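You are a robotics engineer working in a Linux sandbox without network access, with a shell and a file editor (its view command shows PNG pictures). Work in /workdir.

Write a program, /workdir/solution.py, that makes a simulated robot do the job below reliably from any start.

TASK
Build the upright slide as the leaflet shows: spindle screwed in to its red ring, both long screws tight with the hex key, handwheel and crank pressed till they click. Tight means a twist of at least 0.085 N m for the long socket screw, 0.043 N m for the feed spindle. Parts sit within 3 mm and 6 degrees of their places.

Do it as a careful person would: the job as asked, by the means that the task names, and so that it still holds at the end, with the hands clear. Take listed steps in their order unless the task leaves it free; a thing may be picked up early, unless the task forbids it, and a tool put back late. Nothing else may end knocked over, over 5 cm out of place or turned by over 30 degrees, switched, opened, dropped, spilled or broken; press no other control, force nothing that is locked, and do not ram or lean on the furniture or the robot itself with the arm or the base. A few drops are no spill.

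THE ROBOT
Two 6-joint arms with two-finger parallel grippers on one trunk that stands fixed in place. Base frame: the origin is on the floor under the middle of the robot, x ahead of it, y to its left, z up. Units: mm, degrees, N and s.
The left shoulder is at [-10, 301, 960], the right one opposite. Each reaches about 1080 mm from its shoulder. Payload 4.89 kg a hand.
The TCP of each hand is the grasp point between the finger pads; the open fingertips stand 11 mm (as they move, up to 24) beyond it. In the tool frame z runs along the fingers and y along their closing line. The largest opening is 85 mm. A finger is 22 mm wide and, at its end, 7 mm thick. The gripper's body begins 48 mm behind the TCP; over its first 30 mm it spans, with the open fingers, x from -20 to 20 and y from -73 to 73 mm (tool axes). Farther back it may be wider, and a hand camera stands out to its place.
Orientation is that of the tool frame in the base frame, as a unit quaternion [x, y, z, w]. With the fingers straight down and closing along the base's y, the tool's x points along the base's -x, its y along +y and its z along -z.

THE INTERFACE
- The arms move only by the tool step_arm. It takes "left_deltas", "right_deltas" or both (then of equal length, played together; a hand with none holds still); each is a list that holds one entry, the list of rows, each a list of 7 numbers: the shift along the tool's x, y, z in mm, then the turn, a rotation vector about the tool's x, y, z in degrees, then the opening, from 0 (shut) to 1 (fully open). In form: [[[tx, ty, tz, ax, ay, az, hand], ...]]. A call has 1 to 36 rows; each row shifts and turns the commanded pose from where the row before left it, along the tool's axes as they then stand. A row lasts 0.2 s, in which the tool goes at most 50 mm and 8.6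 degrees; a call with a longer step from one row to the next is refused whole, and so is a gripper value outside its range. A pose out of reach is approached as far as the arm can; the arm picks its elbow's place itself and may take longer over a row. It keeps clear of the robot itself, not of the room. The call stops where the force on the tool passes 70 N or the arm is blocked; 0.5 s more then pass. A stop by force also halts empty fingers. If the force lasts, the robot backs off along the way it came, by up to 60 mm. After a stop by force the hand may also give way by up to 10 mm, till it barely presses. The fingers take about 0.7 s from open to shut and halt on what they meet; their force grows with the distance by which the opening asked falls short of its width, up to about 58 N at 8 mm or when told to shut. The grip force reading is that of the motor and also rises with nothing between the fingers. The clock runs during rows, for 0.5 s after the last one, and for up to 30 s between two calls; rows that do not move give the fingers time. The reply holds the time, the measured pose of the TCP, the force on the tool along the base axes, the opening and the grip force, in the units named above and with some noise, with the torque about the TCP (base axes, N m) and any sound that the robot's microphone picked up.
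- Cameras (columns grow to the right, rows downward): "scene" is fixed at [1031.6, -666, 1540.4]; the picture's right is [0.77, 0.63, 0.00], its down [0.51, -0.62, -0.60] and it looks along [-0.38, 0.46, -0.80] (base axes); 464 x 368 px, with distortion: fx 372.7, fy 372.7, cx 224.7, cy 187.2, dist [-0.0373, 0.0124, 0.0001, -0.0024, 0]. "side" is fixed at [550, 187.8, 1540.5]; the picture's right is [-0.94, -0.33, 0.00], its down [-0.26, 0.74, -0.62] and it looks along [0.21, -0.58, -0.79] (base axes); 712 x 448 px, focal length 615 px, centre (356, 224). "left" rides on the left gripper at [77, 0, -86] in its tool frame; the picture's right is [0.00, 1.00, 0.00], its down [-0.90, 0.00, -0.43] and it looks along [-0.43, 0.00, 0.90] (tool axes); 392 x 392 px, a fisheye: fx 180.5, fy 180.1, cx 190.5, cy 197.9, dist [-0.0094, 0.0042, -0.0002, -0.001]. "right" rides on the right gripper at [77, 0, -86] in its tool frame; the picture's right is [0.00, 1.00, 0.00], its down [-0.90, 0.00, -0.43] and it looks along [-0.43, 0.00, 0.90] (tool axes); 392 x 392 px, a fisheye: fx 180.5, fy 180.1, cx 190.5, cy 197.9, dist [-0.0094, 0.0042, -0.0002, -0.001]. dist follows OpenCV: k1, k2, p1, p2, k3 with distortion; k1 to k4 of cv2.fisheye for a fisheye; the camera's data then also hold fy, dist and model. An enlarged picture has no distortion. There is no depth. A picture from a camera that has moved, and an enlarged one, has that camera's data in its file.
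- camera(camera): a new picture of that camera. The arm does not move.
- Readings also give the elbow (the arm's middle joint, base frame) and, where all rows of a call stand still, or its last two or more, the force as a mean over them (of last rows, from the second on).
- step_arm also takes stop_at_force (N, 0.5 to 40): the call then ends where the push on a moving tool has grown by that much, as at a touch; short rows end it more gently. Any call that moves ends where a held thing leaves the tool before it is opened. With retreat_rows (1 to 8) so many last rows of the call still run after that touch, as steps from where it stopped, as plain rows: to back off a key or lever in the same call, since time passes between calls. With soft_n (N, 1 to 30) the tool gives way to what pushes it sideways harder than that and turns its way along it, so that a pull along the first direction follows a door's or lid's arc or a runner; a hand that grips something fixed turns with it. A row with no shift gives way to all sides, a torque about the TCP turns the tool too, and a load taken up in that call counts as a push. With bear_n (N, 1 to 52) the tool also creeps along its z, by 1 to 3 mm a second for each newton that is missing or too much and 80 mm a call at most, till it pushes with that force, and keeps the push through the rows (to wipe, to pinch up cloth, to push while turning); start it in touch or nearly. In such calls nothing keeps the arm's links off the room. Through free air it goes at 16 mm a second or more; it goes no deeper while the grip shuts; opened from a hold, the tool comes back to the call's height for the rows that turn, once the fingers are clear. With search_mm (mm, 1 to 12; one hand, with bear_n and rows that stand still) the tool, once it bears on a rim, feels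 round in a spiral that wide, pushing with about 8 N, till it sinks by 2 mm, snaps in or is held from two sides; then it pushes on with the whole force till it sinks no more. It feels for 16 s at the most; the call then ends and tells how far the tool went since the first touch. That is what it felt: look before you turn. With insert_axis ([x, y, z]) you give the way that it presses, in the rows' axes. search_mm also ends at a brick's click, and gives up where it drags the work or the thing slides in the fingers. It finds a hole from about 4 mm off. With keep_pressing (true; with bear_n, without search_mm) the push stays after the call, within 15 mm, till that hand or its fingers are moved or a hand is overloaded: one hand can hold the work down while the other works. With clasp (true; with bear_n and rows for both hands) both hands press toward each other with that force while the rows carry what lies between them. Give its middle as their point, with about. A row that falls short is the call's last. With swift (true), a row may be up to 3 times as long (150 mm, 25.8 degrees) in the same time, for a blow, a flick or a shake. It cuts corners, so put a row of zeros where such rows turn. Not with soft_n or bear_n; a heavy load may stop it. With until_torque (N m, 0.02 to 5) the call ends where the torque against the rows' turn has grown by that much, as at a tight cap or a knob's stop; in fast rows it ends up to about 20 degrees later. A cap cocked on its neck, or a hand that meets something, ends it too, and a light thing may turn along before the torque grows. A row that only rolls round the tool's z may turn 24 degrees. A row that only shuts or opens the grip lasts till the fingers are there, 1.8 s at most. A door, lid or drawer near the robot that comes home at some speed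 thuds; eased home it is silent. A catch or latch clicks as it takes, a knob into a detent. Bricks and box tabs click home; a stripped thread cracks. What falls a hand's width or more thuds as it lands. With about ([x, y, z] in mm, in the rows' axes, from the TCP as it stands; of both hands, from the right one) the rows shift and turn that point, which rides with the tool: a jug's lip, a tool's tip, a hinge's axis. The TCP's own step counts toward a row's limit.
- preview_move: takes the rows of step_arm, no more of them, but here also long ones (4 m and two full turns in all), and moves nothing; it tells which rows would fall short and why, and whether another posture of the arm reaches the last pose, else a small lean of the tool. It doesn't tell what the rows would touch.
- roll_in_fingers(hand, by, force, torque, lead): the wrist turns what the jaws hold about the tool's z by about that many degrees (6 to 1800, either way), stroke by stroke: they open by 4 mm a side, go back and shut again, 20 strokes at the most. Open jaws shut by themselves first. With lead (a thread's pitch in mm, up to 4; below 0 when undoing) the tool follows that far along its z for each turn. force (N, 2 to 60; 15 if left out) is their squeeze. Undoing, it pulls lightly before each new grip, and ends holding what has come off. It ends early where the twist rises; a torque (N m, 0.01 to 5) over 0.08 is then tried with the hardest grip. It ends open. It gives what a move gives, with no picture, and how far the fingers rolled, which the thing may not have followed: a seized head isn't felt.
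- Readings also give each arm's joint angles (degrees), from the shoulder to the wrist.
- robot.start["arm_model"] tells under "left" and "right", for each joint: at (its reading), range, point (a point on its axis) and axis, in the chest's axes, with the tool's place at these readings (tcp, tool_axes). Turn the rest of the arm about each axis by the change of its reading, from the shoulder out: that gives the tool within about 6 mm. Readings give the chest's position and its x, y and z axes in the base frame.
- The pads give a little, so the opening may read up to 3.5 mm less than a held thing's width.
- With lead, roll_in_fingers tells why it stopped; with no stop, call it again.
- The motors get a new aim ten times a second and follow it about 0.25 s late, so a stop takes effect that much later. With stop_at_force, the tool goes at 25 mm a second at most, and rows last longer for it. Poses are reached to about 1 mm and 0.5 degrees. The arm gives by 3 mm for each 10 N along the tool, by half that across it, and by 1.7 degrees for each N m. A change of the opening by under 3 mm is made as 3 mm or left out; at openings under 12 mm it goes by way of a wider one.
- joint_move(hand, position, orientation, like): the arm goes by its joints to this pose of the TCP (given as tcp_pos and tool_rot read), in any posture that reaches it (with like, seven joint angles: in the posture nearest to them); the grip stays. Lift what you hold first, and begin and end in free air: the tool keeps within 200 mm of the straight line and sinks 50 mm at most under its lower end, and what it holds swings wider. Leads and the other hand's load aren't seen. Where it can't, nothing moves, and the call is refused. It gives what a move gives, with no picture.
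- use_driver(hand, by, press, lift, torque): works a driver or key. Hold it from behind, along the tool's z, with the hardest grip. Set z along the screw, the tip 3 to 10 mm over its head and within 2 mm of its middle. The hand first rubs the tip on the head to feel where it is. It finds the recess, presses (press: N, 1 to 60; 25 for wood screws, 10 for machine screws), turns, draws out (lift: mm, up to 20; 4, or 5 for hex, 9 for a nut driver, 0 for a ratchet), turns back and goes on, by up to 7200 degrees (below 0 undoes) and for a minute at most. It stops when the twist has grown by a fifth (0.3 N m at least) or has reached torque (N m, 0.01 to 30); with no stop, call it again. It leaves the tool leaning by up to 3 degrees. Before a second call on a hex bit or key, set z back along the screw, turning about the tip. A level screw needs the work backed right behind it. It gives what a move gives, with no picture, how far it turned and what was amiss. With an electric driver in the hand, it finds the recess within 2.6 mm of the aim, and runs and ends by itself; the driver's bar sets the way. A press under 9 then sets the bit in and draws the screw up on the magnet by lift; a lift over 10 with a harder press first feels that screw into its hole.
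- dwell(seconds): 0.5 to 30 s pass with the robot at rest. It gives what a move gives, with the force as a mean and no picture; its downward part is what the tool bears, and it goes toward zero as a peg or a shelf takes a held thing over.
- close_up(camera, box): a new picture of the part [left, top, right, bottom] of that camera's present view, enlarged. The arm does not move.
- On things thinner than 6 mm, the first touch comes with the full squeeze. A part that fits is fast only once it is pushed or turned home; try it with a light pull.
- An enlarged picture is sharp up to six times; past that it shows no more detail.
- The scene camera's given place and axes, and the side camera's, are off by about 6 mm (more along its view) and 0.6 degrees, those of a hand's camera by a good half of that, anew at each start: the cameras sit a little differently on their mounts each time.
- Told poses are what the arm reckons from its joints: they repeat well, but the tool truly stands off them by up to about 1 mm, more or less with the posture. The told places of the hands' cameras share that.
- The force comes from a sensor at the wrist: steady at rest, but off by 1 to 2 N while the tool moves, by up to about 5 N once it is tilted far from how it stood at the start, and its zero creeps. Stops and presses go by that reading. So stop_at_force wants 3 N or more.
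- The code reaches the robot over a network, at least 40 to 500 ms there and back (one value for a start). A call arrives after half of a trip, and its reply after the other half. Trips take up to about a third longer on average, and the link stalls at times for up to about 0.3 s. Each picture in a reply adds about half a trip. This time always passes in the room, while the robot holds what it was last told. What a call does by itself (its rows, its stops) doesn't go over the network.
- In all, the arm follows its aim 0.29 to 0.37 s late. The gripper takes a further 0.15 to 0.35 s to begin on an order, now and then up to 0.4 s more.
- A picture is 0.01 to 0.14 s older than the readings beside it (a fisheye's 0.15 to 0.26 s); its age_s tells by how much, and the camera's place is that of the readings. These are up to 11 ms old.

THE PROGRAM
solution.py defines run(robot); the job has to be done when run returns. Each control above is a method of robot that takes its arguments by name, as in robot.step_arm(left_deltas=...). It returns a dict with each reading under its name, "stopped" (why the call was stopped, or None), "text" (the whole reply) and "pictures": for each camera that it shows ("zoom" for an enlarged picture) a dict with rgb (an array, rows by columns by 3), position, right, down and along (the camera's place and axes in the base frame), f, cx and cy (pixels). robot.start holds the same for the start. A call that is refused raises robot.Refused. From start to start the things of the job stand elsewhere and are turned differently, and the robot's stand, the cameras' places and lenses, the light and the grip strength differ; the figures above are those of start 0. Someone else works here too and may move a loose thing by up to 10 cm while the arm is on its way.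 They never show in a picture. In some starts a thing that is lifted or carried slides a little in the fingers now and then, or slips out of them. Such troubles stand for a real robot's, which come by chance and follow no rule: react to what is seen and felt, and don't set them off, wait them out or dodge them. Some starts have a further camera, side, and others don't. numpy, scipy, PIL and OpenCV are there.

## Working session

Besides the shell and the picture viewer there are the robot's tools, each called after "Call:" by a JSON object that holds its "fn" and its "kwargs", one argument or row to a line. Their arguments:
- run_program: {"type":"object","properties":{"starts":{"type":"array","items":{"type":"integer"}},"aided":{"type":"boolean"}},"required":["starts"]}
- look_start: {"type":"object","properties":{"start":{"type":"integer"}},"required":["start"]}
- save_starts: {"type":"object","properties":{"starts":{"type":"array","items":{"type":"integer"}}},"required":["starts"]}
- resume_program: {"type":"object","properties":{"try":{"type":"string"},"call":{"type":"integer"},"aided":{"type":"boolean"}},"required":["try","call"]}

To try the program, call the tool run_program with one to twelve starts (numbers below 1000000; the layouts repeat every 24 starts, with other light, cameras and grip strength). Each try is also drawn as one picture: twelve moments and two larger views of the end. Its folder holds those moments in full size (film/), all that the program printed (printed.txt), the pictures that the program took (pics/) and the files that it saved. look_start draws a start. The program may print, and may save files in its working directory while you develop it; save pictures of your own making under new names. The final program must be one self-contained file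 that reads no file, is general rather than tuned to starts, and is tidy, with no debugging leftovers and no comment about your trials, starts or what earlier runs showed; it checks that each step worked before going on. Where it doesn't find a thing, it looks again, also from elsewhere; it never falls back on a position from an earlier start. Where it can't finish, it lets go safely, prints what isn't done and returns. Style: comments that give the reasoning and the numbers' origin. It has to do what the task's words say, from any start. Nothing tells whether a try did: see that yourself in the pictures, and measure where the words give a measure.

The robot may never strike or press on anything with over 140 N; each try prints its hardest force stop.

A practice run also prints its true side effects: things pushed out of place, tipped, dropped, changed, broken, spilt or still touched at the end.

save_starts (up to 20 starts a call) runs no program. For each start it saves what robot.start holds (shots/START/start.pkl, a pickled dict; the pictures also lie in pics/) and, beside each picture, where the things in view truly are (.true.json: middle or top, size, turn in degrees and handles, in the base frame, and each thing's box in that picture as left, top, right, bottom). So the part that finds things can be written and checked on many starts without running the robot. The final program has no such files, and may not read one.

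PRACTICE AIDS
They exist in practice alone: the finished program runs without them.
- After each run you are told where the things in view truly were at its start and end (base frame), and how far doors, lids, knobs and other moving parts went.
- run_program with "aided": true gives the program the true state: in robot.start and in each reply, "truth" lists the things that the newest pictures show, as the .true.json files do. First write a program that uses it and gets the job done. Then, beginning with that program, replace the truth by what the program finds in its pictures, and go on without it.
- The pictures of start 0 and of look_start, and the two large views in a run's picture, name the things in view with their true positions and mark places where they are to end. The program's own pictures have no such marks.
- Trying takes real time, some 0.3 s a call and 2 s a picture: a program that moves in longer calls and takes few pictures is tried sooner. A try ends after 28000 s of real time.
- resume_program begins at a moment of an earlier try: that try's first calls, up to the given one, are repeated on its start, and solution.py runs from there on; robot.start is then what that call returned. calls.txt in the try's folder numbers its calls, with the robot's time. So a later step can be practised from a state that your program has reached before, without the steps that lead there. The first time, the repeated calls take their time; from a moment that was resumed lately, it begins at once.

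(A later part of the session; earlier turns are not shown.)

```bash
cd /workdir && ls && wc -l p*.py && cat build.sh && cat p1_shapes.py
```

```text
__pycache__
a1.py
a10.py
a11.py
a12.py
a2.py
a3.py
a4.py
a5.py
a6.py
a7.py
a8.py
a9.py
an1.py
an2.py
base.py
build.sh
d1.py
d2.py
data.pkl
dbg1.py
dbg2.py
dv.py
ed.py
fake.py
hooks.py
lay.py
mk.sh
mock.py
p1_shapes.py
p2_vision.py
p3_bench.py
p4_hand.py
p5_grasp.py
p6_job.py
pics
plan_test.py
runs
sheet.py
shots
solution.py
start0
t1.py
tmp
tools.py
  289 p1_shapes.py
  242 p2_vision.py
  144 p3_bench.py
  425 p4_hand.py
   96 p5_grasp.py
  571 p6_job.py
   38 plan_test.py
 1805 total
#!/bin/bash
cd /workdir; cat p1_shapes.py p2_vision.py p3_bench.py p4_hand.py p5_grasp.py p6_job.py "$@" > solution.py; python3 -m py_compile solution.py
"""Builds the upright slide of the leaflet with one arm and its hand camera.

The program finds the bench by its bolted racks, calibrates the hand camera on the columns
that stand there and surveys the loose parts.  Each part is then measured from straight above,
picked up, measured again in the fingers, and lowered onto its freshly measured seat until it
is felt to rest at the right height.

Units are mm, degrees and N.  Poses are 4x4 matrices, in the base frame unless said otherwise.
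"""
import copy
import functools
import itertools
import re
from collections import namedtuple

import cv2
import numpy as np
from scipy import ndimage
from scipy.optimize import least_squares
from scipy.spatial.transform import Rotation


class Setback(Exception):
    """A step did not work out; it may be tried again."""


class Dropped(Setback):
    """A part has left the fingers."""

    def __init__(self, part):
        super().__init__(f"the {part.name} left the fingers")
        self.part = part


# ------------------------------------------------------------------------------------ poses

X, Y, Z = np.eye(3)


def shift(vector):
    pose = np.eye(4)
    pose[:3, 3] = vector
    return pose


def turn(axis, degrees, pivot=(0, 0, 0)):
    pose = np.eye(4)
    pose[:3, :3] = cv2.Rodrigues(np.radians(degrees) * np.asarray(axis, float))[0]
    pose[:3, 3] = pivot - pose[:3, :3] @ pivot
    return pose


def upright(position, yaw=0.0):
    return shift(position) @ turn(Z, yaw)


def tool_pose(position, yaw, lean=0.0):
    """Fingers down and closing across `yaw`; a lean tips them toward that direction."""
    return upright(position, yaw) @ turn(Y, 180 - lean)


def moved_to(pose, position):
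    return shift(position - pose[:3, 3]) @ pose


def carry(pose, points):
    return np.asarray(points, float) @ pose[:3, :3].T + pose[:3, 3]


def inverse(pose):
    return np.linalg.inv(pose)


def length(vectors):
    return np.linalg.norm(vectors, axis=-1)


def heading(vector):
    return np.degrees(np.arctan2(vector[1], vector[0]))


def wrapped(degrees):
    return (degrees + 180) % 360 - 180


def rotation_between(start, end):
    """The rotation vector from one pose to another, in the first one's axes."""
    return Rotation.from_matrix(start[:3, :3].T @ end[:3, :3]).as_rotvec(degrees=True)


# ----------------------------------------------------------------------------------- shapes

class Shape:
    """Boxes and turned bodies, for distances, and their edges, for matching with pictures."""

    def __init__(self):
        self.middles, self.halves, self.is_round = [], [], []
        self.low, self.high = np.full(3, np.inf), np.full(3, -np.inf)
        self.circles, self.lines, self.barrels = [], [], []
        self.fillets = []

    def solid(self, xs, ys, zs, is_round=False):
        low, high = np.sort(np.array([xs, ys, zs], float)).T
        self.low, self.high = np.minimum(self.low, low), np.maximum(self.high, high)
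        self.middles.append((low + high) / 2)
        self.halves.append((high - low) / 2)
        self.is_round.append(is_round)
        return self

    def box(self, xs, ys, zs, chamfer=0.0):
        """A block with its edges; the chamfer runs round its top."""
        def outline(inset, z):
            return [np.array([xs[i] + inset * (1 - 2 * i), ys[j] + inset * (1 - 2 * j), z])
                    for i, j in ((0, 0), (1, 0), (1, 1), (0, 1))]
        loops = [outline(0, zs[0]), outline(0, zs[1] - chamfer)]
        self.lines += zip(*loops)
        for loop in loops + [outline(chamfer, zs[1])] * (chamfer > 0):
            self.lines += zip(loop, loop[1:] + loop[:1])
        return self.solid(xs, ys, zs)

    def rounded(self, xs, ys, zs, radius):
        """A block with rounded edges, which show only where they are part of its outline."""
        sides = np.array([xs, ys, zs], float)
        for along in range(3):
            for signs in itertools.product((-1, 1), repeat=2):
                outward = np.insert(signs, along, 0)
                middle = sides.mean(1) + outward * (np.ptp(sides, axis=1) / 2 - radius)
                half = np.eye(3)[along] * (np.ptp(sides[along]) / 2 - radius)
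                self.fillets.append((middle - half, middle + half, radius, outward))
        return self.solid(*sides + np.array([0.3, -0.3]) * radius)

    def turned(self, *profile):
        """A body of revolution about z from its (radius, height) profile, bottom to top."""
        self.circles += [(np.array([0.0, 0.0, z]), radius) for radius, z in profile]
        for (r0, z0), (r1, z1) in zip(profile, profile[1:]):
            radius = min(r0, r1)
            if z1 > z0:
                self.solid((-radius, radius), (-radius, radius), (z0, z1), is_round=True)
                self.barrels += [(radius, z0, z1)] * (r0 == r1)
        return self

    def holes(self, xs, z, *radii):
        """The mouths of holes along the x axis: each has a circle for its bore and its chamfer."""
        self.circles += [(np.array([x, 0.0, z]), radius) for x in xs for radius in radii]
        return self

    def distance(self, points):
        """The signed distance of points, given in the shape's frame, from its surface."""
        halves, is_round = np.array(self.halves), np.array(self.is_round)
        offset = abs(points[..., None, :] - np.array(self.middles))
        beyond = offset - halves
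        radial = np.hypot(offset[..., 0], offset[..., 1]) - halves[:, 0]
        beyond[..., 0] = np.where(is_round, radial, beyond[..., 0])
        beyond[..., 1] = np.where(is_round, -np.inf, beyond[..., 1])
        return (length(np.maximum(beyond, 0)) + np.minimum(beyond.max(-1), 0)).min(-1)

    def surface(self, spacing):
        """Points spread over the outside of every solid."""
        points = []
        for middle, half, is_round in zip(self.middles, self.halves, self.is_round):
            axes = [np.linspace(-1, 1, int(np.ceil(2 * h / spacing)) + 1) for h in half]
            grid = np.stack(np.meshgrid(*axes), -1).reshape(-1, 3)
            grid = grid[abs(grid).max(1) == 1]
            if is_round:
                grid[:, :2] /= np.maximum(1, length(grid[:, :2]))[:, None]
            points.append(middle + grid * half)
        return np.vstack(points)

    def edges(self, eye, spacing):
        """Points on all edges and on the outlines seen from `eye`, with their tangents."""
        lines, points, tangents = list(self.lines), [], []
        for radius, z0, z1 in self.barrels:
            if length(eye[:2]) > radius:
                for side in (-1, 1):
                    angle = np.arctan2(eye[1], eye[0]) + side * np.arccos(radius / length(eye[:2]))
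                    base = radius * np.array([np.cos(angle), np.sin(angle), 0])
                    lines.append((base + z0 * Z, base + z1 * Z))
        for start, end, radius, outward in self.fillets:
            normal = np.cross(end - start, eye - start)
            normal *= np.sign(normal @ outward) / length(normal)
            if (normal * outward >= 0).all():
                lines.append((start + radius * normal, end + radius * normal))
        for start, end in lines:
            count = max(1, int(length(end - start) / spacing))
            points.append(start + np.outer((np.arange(count) + 0.5) / count, end - start))
            tangents.append(np.tile((end - start) / length(end - start), (count, 1)))
        for middle, radius in self.circles:
            # Small circles get more than their share of points: they mark where parts mate.
            count = 4 * max(8, int(np.pi * radius / spacing / 2))
            angles = np.arange(count) * 2 * np.pi / count
            outward = np.outer(np.cos(angles), X) + np.outer(np.sin(angles), Y)
            points.append(middle + radius * outward)
            tangents.append(np.cross(Z, outward))
        return np.vstack(points), np.vstack(tangents)


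class Thing:
    """A shape at a pose."""

    def __init__(self, shape, pose, name=""):
        self.shape, self.pose, self.name = shape, pose, name

    @property
    def position(self):
        return self.pose[:3, 3]

    @property
    def middle(self):
        return carry(self.pose, (self.shape.low + self.shape.high) / 2)

    def corners(self):
        return carry(self.pose, list(itertools.product(*zip(self.shape.low, self.shape.high))))

    def distance(self, points, within=np.inf):
        """Signed distances; those of `within` and more are not worked out."""
        local = carry(inverse(self.pose), points)
        near = ((local > self.shape.low - within) & (local < self.shape.high + within)).all(-1)
        result = np.full(near.shape, float(within))
        if near.any():
            result[near] = self.shape.distance(local[near])
        return result


def suppose(thing, pose, question):
    """The answer to a question if the thing were at this pose."""
    was, thing.pose = thing.pose, pose
    try:
        return question()
    finally:
        thing.pose = was


def in_sight(points, eye, things):
    """Which points are not hidden from the eye by any of the things."""
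    rays = eye - points
    # Fine steps near the point catch its own part; later ones are finer than a finger is thick.
    steps = np.concatenate([[0.7, 1.5, 2.5, 4], np.arange(6, length(rays).min() - 30, 4)])
    samples = points[:, None] + (rays / length(rays)[:, None])[:, None] * steps[:, None]
    seen = np.ones(len(points), bool)
    low, high = samples.min((0, 1)), samples.max((0, 1))
    for thing in things:
        corners = thing.corners()
        if (corners.max(0) > low).all() and (corners.min(0) < high).all():
            seen[seen] = (thing.distance(samples[seen], within=1) > -0.1).all(1)
    return seen


def face(*radii):
    """Circles about the origin: the end of a rod or the mouth of a hole."""
    rim = max(radii)
    return Shape().holes([0], 0, *radii).solid((-rim, rim), (-rim, rim), (-0.1, 0), is_round=True)


# The parts, as measured in enlarged pictures.  Each stands on its origin as it does in the
# finished slide, with x along the line of the columns and the label and the slots toward -y.
COLUMN_OFFSET = 24.0
CRANK_OFFSET = 19.0
BOTH_COLUMNS = (-COLUMN_OFFSET, COLUMN_OFFSET)
SHAPES = {
    "foot": Shape().box((-58, 58), (-38, 38), (0, 22), 0.9).holes(BOTH_COLUMNS, 22, 7.1, 8.15),
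    "column": Shape().turned((6.5, 0), (7, 0.5), (7, 99.5), (6.5, 100)).holes([0], 100, 3.2, 4.1),
    "buffer ring": Shape().turned((12, 0), (12, 7.8)).holes([0], 8, 7.2, 8.4),
    "table": Shape().box((-38, 38), (-21, 13), (0, 35.8)).holes(BOTH_COLUMNS, 36, 7.15)
                    .turned((9, 36), (9, 41.5), (8.5, 42)).holes([0], 42, 4.35, 5.7),
    "spindle": Shape().turned((4.2, 0), (5, 0.8), (5, 37.5), (9, 37.5), (9, 43.3), (5, 43.5),
                              (5, 75.3), (4, 75.5), (4, 84.1), (3.05, 85)),
    "thrust ring": Shape().turned((10, 0), (10, 6.6), (9.6, 7)).holes([0], 7, 5.1, 6.25),
    "head plate": Shape().box((-38, 38), (-16, 16), (0, 16), 0.8).holes([0], 16, 5.1, 5.9)
                         .holes(BOTH_COLUMNS, 16, 3.3, 4),
    "screw": Shape().turned((2.4, 0), (3, 0.6), (3, 118), (5, 118), (5, 123.5), (4.5, 124))
                    .holes([0], 124, 2.8),
    "key": Shape().turned((2.7, 0), (2.7, 68), (7.5, 68), (7.5, 90)).rounded((-34, 34), (-8, 8), (90, 106), 3),
    "collar": Shape().turned((13, 0), (13, 11.8)).holes([0], 12, 5.1, 5.7),
    "handwheel": Shape().turned((12, 0), (27, 6), (27, 15), (26, 16)).holes([0], 16, 4.05, 4.55)
                        .holes([CRANK_OFFSET], 16, 3.15),
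    "crank": Shape().turned((2.4, 0), (3, 0.6), (3, 8), (6.4, 8), (6.4, 34.2), (4.7, 36)),
}
# Faces to aim by.
FOOT_HOLE, COLUMN_TOP, NUT_MOUTH = face(7.1, 8.15), face(3.2, 4.1, 6.5, 7), face(4.35, 5.7, 8.5, 9)
PLATE_HOLE, SCREW_HEAD, COLLAR_TOP = face(3.3, 4), face(2.8, 4.5, 5), face(5.1, 5.7, 13)
SPINDLE_TOP, CRANK_HOLE = face(3.05, 4).holes([0], -9.6, 5), face(3.15)
ROUND_PARTS = ("column", "buffer ring", "spindle", "thrust ring", "screw", "collar", "handwheel", "crank")


def resting(kind, tilt=0.0, roll=0.0):
    """The pose of a part that is tipped over by these angles and lies on z = 0, about the origin."""
    shape, pose = SHAPES[kind], turn(Y, tilt) @ turn(Z, roll)
    lowest = carry(pose, shape.surface(2))[:, 2].min()
    return shift([*-Thing(shape, pose).middle[:2], -lowest]) @ pose
```

```bash
cd /workdir && cat p2_vision.py
```

```text
# ----------------------------------------------------------------------------------- vision

def camera_pose(data):
    pose = np.eye(4)
    pose[:3] = np.array([data["right"], data["down"], data["along"], data["position"]], float).T
    return pose


def project(lens, pose, points):
    """Pixels of points, for a camera with these lens data at this pose."""
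    local = carry(inverse(pose), points)
    off_axis = length(local[..., :2]) + 1e-9
    if lens.get("model") == "fisheye":
        radius = np.arctan2(off_axis, local[..., 2])
    else:
        radius = np.minimum(off_axis / np.maximum(local[..., 2], 1e-6), 20)
    k1, k2 = lens.get("dist", (0, 0))[:2]
    scale = radius * (1 + k1 * radius ** 2 + k2 * radius ** 4) / off_axis
    focal = np.array([lens["f"], lens.get("fy", lens["f"])])
    return local[..., :2] * scale[..., None] * focal + [lens["cx"], lens["cy"]]


def sample(image, pixels):
    """The image at an array of pixels; zero outside it."""
    flat = pixels.reshape(-1, 2).astype(np.float32)
    rows = np.resize(flat, (-(-len(flat) // 1024), 1024, 2))  # OpenCV limits a map's sides
    values = cv2.remap(image, rows, None, cv2.INTER_LINEAR)
    return values.reshape(-1, *image.shape[2:])[:len(flat)].reshape(pixels.shape[:-1] + image.shape[2:])


def smooth(image, sigma):
    return cv2.GaussianBlur(image, (0, 0), sigma)


def edge_map(tone, blur):
    """Edge direction as a doubled angle, about 1 long on any clear edge, light or dark.

    Doubling makes an edge count the same whichever side is brighter, as shiny parts need.
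    """
    soft = smooth(tone, blur)
    dx, dy = (cv2.Sobel(soft, cv2.CV_32F, *order, scale=1 / 8) for order in ((1, 0), (0, 1)))
    energy = (dx * dx + dy * dy).sum(-1)
    grain = 3 * np.median(energy) + (0.012 / blur) ** 2
    doubled = np.dstack([(dx * dx - dy * dy).sum(-1), 2 * (dx * dy).sum(-1)])
    return doubled / (0.5 * energy + smooth(energy, 1.5 * blur) + grain)[..., None]


class Picture:
    """A picture with its camera's pose and the things that may block the view."""

    def __init__(self, data, pose=None, tool=None, blockers=()):
        self.lens, self.tool, self.blockers = data, tool, list(blockers)
        self.pose = camera_pose(data) if pose is None else pose
        # On a log scale, black parts show their edges as well as bright ones do.
        self.tone = np.log(np.asarray(data["rgb"], np.float32) + 8)
        self.edge_maps = {}

    @property
    def eye(self):
        return self.pose[:3, 3]

    def project(self, points):
        return project(self.lens, self.pose, points)

    def behind(self, things):
        """The same picture with more things that may block the view."""
        picture = copy.copy(self)
        picture.blockers = self.blockers + list(things)
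        return picture

    def ray(self, pixel):
        """The direction of a pixel of an enlarged picture."""
        return self.pose[:3, :3] @ [*(pixel - [self.lens["cx"], self.lens["cy"]]) / self.lens["f"], 1]

    def holds(self, pixels, margin=3):
        return ((pixels > margin) & (pixels < np.array(self.tone.shape[1::-1]) - 1 - margin)).all(-1)

    def colours(self):
        """Log ratios green/red and green/blue and log brightness, all relative to the green mat.

        Set against the mat, they depend neither on the light nor on the camera's colour cast.
        """
        colours = smooth(self.tone, 0.8) @ np.float32([[-1, 0, 0], [1, 1, 1], [0, -1, 0]])
        mat = (colours[..., 0] > 0.27) & (colours[..., 1] > 0.04)
        return colours - (np.median(colours[mat], 0) if mat.any() else np.float32([0.4, 0.2, 4.3]))

    def likeness(self, colour, points):
        """How nearly each point shows this colour, from 0 to 1; 0 outside the picture."""
        mean, spread = np.float32(colour)
        image = np.exp(-(((self.colours - mean) / spread) ** 2).sum(-1) / 2)
        return sample(np.minimum(1.5 * image, 1), self.project(points))

    def edge_strength(self, pixels, normals, blur):
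        """How well the picture shows an edge with this normal at each pixel, up to about 1."""
        if blur not in self.edge_maps:
            self.edge_maps[blur] = edge_map(self.tone, blur)
        nx, ny = normals[..., 0], normals[..., 1]
        doubled = sample(self.edge_maps[blur], pixels)
        return doubled[..., 0] * (nx * nx - ny * ny) + doubled[..., 1] * 2 * nx * ny


# One way in which a thing may be off: a shift along the axis or, with a pivot, a turn about it.
Play = namedtuple("Play", "axis span pivot", defaults=[None])
Match = namedtuple("Match", "pose quality amounts")


def displaced(pose, plays, amounts):
    for play, amount in zip(plays, amounts):
        step = shift(play.axis * amount) if play.pivot is None else turn(play.axis, amount, play.pivot)
        pose = step @ pose
    return pose


def flat_play(middle, reach, yaw=0.0):
    """The plays of a thing that rests on a level face; turns come first, so the pivot holds."""
    return [Play(Z, yaw, np.array(middle))] * (yaw > 0) + [Play(X, reach), Play(Y, reach)]


class Outline:
    """The edges of a thing that a picture should show, and how they move with its plays."""

    def __init__(self, picture, itself, plays, amounts):
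        self.picture, self.start, self.plays = picture, itself.pose, plays
        shape, here = itself.shape, displaced(itself.pose, plays, amounts)
        spacing = length(shape.high - shape.low) / 90
        points, tangents = shape.edges(carry(inverse(here), picture.eye), spacing)
        world = carry(here, points)
        rays = world - picture.eye
        end_on = length(np.cross(tangents @ here[:3, :3].T, rays)) < 0.2 * length(rays)
        keep = picture.holds(picture.project(world)) & ~end_on
        if keep.any():
            others = [thing for thing in picture.blockers if thing is not itself]
            keep[keep] = in_sight(world[keep], picture.eye, [Thing(shape, here), *others])
        self.points, self.tangents = points[keep], tangents[keep]

    def at(self, amounts):
        """Pixels, their normals, and the pixels' motion per unit of each play."""
        def pixels(points, change=0):
            return self.picture.project(carry(displaced(self.start, self.plays, amounts + change), points))
        base = pixels(self.points)
        along = pixels(self.points + 0.1 * self.tangents) - base
        normals = along[:, ::-1] * [1, -1] / (length(along)[:, None] + 1e-9)
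        motion = [(pixels(self.points, 0.1 * unit) - base) / 0.1 for unit in np.eye(len(amounts))]
        return base, normals, np.stack(motion, -1)


def match(picture, thing, plays):
    """Moves a thing within its plays until its edges lie on the picture's.

    A grid search on blurred edges proposes places, least squares refines each, and the one with
    the greatest share of its edges in the picture wins: that share is the quality.
    """
    spans, nothing = np.array([play.span for play in plays], float), np.zeros(len(plays))
    outline = Outline(picture, thing, plays, nothing)
    if len(outline.points) < 20:
        return Match(thing.pose, 0.0, nothing)
    pixels, normals, motion = outline.at(nothing)
    reach = spans * np.sqrt((motion ** 2).sum(1).mean(0))
    for blur in (1.5, 2.2, 3.3, 5, 7.5):
        counts = 2 * np.round(reach / (1.3 * blur)).astype(int) + 1
        if counts.prod() < 12000:
            break
    axes = [np.linspace(-span, span, n) if n > 1 else [0.0] for span, n in zip(spans, counts)]
    grid = np.stack(np.meshgrid(*axes, indexing="ij"), -1)
    few = np.random.default_rng(0).permutation(len(pixels))[:160]
    trial = pixels[few] + np.tensordot(grid, motion[few], ([-1], [-1]))
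    score = picture.edge_strength(trial, normals[few], blur).mean(-1)
    peaks = score == ndimage.maximum_filter(score, 3)
    results = []
    for amounts in grid[peaks][np.argsort(-score[peaks])[:4]]:
        outline = Outline(picture, thing, plays, amounts)
        if len(outline.points) >= 20:
            results.append(refine(outline, amounts, spans, blur))
    return max(results, key=lambda result: result.quality, default=Match(thing.pose, 0.0, nothing))


def refine(outline, amounts, spans, first_blur):
    """Pulls each edge point toward the nearest strong edge across it, at ever finer blur."""
    picture = outline.picture
    for blur in [blur for blur in (7.5, 5, 3.3, 2.2, 1.5, 1, 1) if blur <= first_blur]:
        offsets = np.linspace(-2.5, 2.5, 21) * blur
        for _ in range(2):
            pixels, normals, motion = outline.at(amounts)
            across = pixels[:, None] + normals[:, None] * offsets[:, None]
            strength = picture.edge_strength(across, normals[:, None], blur)
            best = (strength * np.exp(-(offsets / blur) ** 2 / 18)).argmax(1)
            miss, height = offsets[best], np.clip(strength.max(1), 0, 1)
            slope, change = np.einsum("ni,nik->nk", normals, motion), np.zeros(len(amounts))
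            for _ in range(4):
                weight = height ** 2 / (1 + ((miss - slope @ change) / (0.7 * blur)) ** 2)
                # Errors of the model are shared by its points, so they count as 20 measurements.
                weight *= 20 / len(weight) / blur ** 2
                prior = np.diag((2 / spans) ** 2)
                change = np.linalg.solve(slope.T * weight @ slope + prior,
                                         slope.T * weight @ miss - prior @ amounts)
            amounts = amounts + change
    pixels, normals, _ = outline.at(amounts)
    near = pixels[:, None] + normals[:, None] * np.array([-0.8, 0, 0.8])[:, None]
    quality = np.clip(picture.edge_strength(near, normals[:, None], 1).max(1) / 0.5, 0, 1).mean()
    return Match(displaced(outline.start, outline.plays, amounts), float(quality), amounts)


def edge_fit(picture, thing):
    """The mean strength of the picture's edges along a thing's, as it stands."""
    outline = Outline(picture, thing, [Play(X, 1)], np.zeros(1))
    if len(outline.points) == 0:
        return 0.0
    pixels, normals, _ = outline.at(np.zeros(1))
    return picture.edge_strength(pixels, normals, 1.5).mean()


def footprints(evidence, grid, shape, rest, yaws, count):
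    """The poses at which a shape's footprint is best filled with evidence and set off from its
    surroundings, each with a score of up to 1.

    `evidence` runs from -1 to 1 over a regular `grid` of points, whose columns follow the base's
    x and whose rows its y.  `rest` sets the shape down on z = 0, about the origin.
    """
    cell = grid[0, 1, 0] - grid[0, 0, 0]
    thing = Thing(shape, rest)
    half = int(length(thing.corners()[:, :2]).max() / cell) + 4
    steps = np.arange(-half, half + 1) * cell
    heights = np.linspace(0, thing.corners()[:, 2].max(), 7)
    gap = thing.distance(np.stack(np.meshgrid(steps, steps, heights), -1), 4 * cell).min(-1)
    inside, around = gap < 0, (gap > cell / 2) & (gap < 3.5 * cell)
    template = np.float32(inside / inside.sum() - around / around.sum()) / 2
    scores = []
    for yaw in yaws:
        turned = cv2.warpAffine(template, cv2.getRotationMatrix2D((half, half), -yaw, 1), template.shape)
        scores.append(cv2.filter2D(np.float32(evidence), -1, turned, borderType=cv2.BORDER_CONSTANT))
    best, which = np.max(scores, 0), np.argmax(scores, 0)
    peaks = np.argwhere(best == ndimage.maximum_filter(best, half))
    peaks = sorted(map(tuple, peaks), key=lambda peak: -best[peak])[:count]
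    return [(best[peak], upright(grid[peak], yaws[which[peak]]) @ rest) for peak in peaks]


def level_grid(middle, reach, cell):
    steps = np.arange(-reach, reach, cell)
    return np.stack(np.meshgrid(steps, steps, [0.0]), -1)[:, :, 0] + middle
```

```bash
cd /workdir && cat p3_bench.py
```

```text
# ------------------------------------------------------------------------------------ bench

# Colours as Picture.colours gives them: the mean and the spread seen across pictures.
MAT = ((0, 0, 0), (0.1, 0.1, 0.8))
WOOD = ((-0.8, 0.14, -0.4), (0.25, 0.15, 0.5))
WHITE = ((-0.38, -0.14, 0.7), (0.12, 0.1, 0.5))
BLACK = ((-0.39, -0.13, -1.0), (0.14, 0.12, 0.5))
STEEL = ((-0.33, -0.12, 0.3), (0.15, 0.12, 0.9))
LABEL = ((-0.38, -0.12, 0.3), (0.14, 0.12, 0.7))
FOOT_FLANK = ((-0.1, -0.3, -0.5), (0.1, 0.12, 0.6))
COLOURS = {
    "foot": ((-0.13, -0.34, -0.1), (0.1, 0.1, 0.5)),
    "buffer ring": ((-1.7, -0.2, -1.0), (0.5, 0.2, 0.6)),
    "thrust ring": ((-0.52, 0.39, 0.25), (0.15, 0.18, 0.6)),
    "head plate": ((-0.36, -0.2, -0.5), (0.12, 0.1, 0.35)),
    "key": ((-0.14, -0.55, -0.3), (0.15, 0.2, 0.6)),
    "table": WHITE, "collar": WHITE, "handwheel": WHITE,
    "crank": BLACK, "screw": BLACK, "column": STEEL, "spindle": STEEL,
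}

# The bench's frame lies on the mat under the first column, with x along the racks, away from
# the robot.  The racks are bolted down, so once they are found, so are the bench's edges and
# all else that is fixed to it.  The sizes were measured in the hand camera's pictures.
NOMINAL_BENCH_HEIGHT = 740.0
RACKS = Shape().box((-18, 108), (-17, 17), (0, 36)).box((-18, 108), (51, 85), (0, 36))
WOODWORK = (Shape().solid((-18, 108), (-17, 17), (0, 36)).solid((-18, 108), (51, 85), (0, 36))
            .solid((-22, 152), (163, 197), (0, 22)).solid((197, 231), (213, 247), (0, 32))
            .solid((153, 187), (10, 40), (0, 12)))
RACK_HOLES = {"column": [(0, 0), (45, 0)], "spindle": [(90, 0)], "screw": [(0, 68), (36, 68)], "key": [(91, 68)]}
RACK_MOUTHS = {"column": face(7.3), "spindle": face(5.3), "screw": face(3.3), "key": face(3.3)}
RACK_FLOOR, RACK_DEPTH = 4.0, 32.0  # the holes end this far above the mat and are this deep
LOOSE_PARTS = ("foot", "table", "handwheel", "head plate", "collar", "crank", "thrust ring",
               "buffer ring", "buffer ring")
MAT_LOW, MAT_HIGH = np.array([-85, -590]), np.array([280, 160])  # the part of it that is free
FIXTURES = (
    (Shape().solid((-85, 600), (-590, 690), (-40, 0)), np.eye(4)),  # bench top
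    (WOODWORK, np.eye(4)),
    (Shape().solid((-30, 120), (-10, 10), (0, 6)).solid((-30, 120), (58, 78), (0, 6))
     .solid((-34, 164), (170, 190), (0, 6)).solid((160, 180), (-3, 53), (0, 6))
     .solid((204, 224), (200, 260), (0, 6)), np.eye(4)),  # bolted tabs
    (Shape().solid((-15, 145), (172, 188), (0, 75)).solid((198, 230), (214, 246), (0, 150))
     .solid((-85, 280), (245, 690), (0, 60)), np.eye(4)),  # the other kit and its screwdriver
    (Shape().solid((0, 200), (-480, 690), (0, 340)), shift(280 * X) @ turn(Y, 28)),  # leaflets
    (Shape().solid((-600, 600), (-700, -585), (-700, 900)), np.eye(4)),  # wall
    (Shape().solid((-1000, -160), (-700, -490), (-700, 900)), np.eye(4)),  # door
)


def rack_guesses(pictures):
    """Frames at which wood on green, summed over the pictures, is laid out like the racks."""
    grid = level_grid([700, 0, NOMINAL_BENCH_HEIGHT + 25], 900, 5)
    evidence = np.mean([picture.likeness(WOOD, grid) - picture.likeness(MAT, grid)
                        for picture in pictures], 0)
    rest = shift([-100, -110, 0])
    found = footprints(evidence, grid, WOODWORK, rest, range(-90, 91, 3), 3)
    return [(score, shift(-25 * Z) @ pose) for score, pose in found]


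class Bench:
    """What is known to stand on the bench."""

    def __init__(self):
        self.frame = None
        self.fixtures, self.parts = [], []
        self.unsurveyed = True

    def set_frame(self, frame):
        self.frame = frame
        self.fixtures = [Thing(shape, frame @ pose) for shape, pose in FIXTURES]
        self.parts = [Thing(SHAPES[kind], hole, kind) for kind in RACK_HOLES for hole in self.holes(kind)]

    @property
    def height(self):
        return self.frame[2, 3]

    @property
    def things(self):
        """Until every loose part has been seen, the tallest of them might lie anywhere."""
        anywhere = Shape().solid(*zip(MAT_LOW, MAT_HIGH), (0, SHAPES["table"].high[2]))
        return self.known + [Thing(anywhere, self.frame)] * self.unsurveyed

    @property
    def known(self):
        return self.fixtures + self.parts

    def holes(self, kind):
        """The poses of such parts in the racks; the key's handle lies across its rack."""
        return [self.frame @ upright([x, y, RACK_FLOOR], 90) for x, y in RACK_HOLES.get(kind, ())]

    def is_racked(self, part):
        return any(length(part.position - hole[:3, 3]) < 6 for hole in self.holes(part.name))

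    def free_hole(self, part):
        return next(hole for hole in self.holes(part.name)
                    if all(other is part or length(other.position - hole[:3, 3]) > 6 for other in self.parts))

    def gap(self, thing, pose, enough=40.0):
        """The least distance that a thing at this pose has from the mat's edges and other things."""
        points = carry(pose, thing.shape.surface(12))
        local = carry(inverse(self.frame), points)[:, :2]
        others = [other for other in self.known[1:] if other is not thing]
        return min((local - MAT_LOW).min(), *[other.distance(points, enough).min() for other in others])

    def room(self, spots, ignore=()):
        """How far points on the mat are from its near edges and from all known things, up to 120."""
        points = np.stack([spots * [1, 1, 0] + (self.height + z) * Z for z in (3, 10)])
        gaps = [other.distance(points, 120).min(0) for other in self.known[1:] if other not in ignore]
        return np.min([*gaps, (carry(inverse(self.frame), spots)[..., :2] - MAT_LOW).min(-1)], 0)

    def recognise(self, pictures, kind, rests, instead_of=()):
        """The likeliest place in any picture of a part lying in one of these ways, or None.

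        Its colour and footprint propose places, and its edges decide between them.
        """
        shape, proposals = SHAPES[kind], []
        others = [other for other in self.known if other not in instead_of]
        for picture, rest in itertools.product(pictures, rests):
            top = Thing(shape, rest).corners()[:, 2].max()
            ray = picture.ray(np.array(picture.tone.shape[1::-1]) / 2)
            grid = level_grid(picture.eye + ray * (self.height + 0.8 * top - picture.eye[2]) / ray[2], 230, 2)
            evidence = 2 * picture.likeness(COLOURS[kind], grid) - 1
            yaws = [0] if kind in ROUND_PARTS and rest[2, 2] > 0.99 else range(0, 360, 10)
            for score, pose in footprints(evidence, grid, shape, rest, yaws, 4):
                thing = Thing(shape, shift(-0.8 * top * Z) @ pose, kind)
                if (score > 0.2 and self.room(thing.middle, instead_of) > 3
                        and in_sight(thing.middle[None], picture.eye, others).all()):
                    proposals.append((score, picture, thing))
        best, best_score = None, 0.15
        for score, picture, thing in sorted(proposals, key=lambda proposal: -proposal[0])[:5]:
            found = match_lying(picture.behind(others), thing, 9, 12, either_way=True)
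            if found.quality > 0.6 and score * found.quality > best_score:
                best, best_score = Thing(shape, found.pose, kind), score * found.quality
        return best


def match_lying(picture, part, reach, yaw, either_way=False):
    """Matches a part that lies on the mat, if need be also turned end for end."""
    if part.name in ROUND_PARTS and part.pose[2, 2] > 0.99:
        return match(picture, part, flat_play(part.middle, reach))
    twin = Thing(part.shape, turn(Z, 180, part.middle) @ part.pose)
    return max((match(picture, thing, flat_play(part.middle, reach, yaw)) for thing in (part, twin)[:1 + either_way]),
               key=lambda found: found.quality)
```

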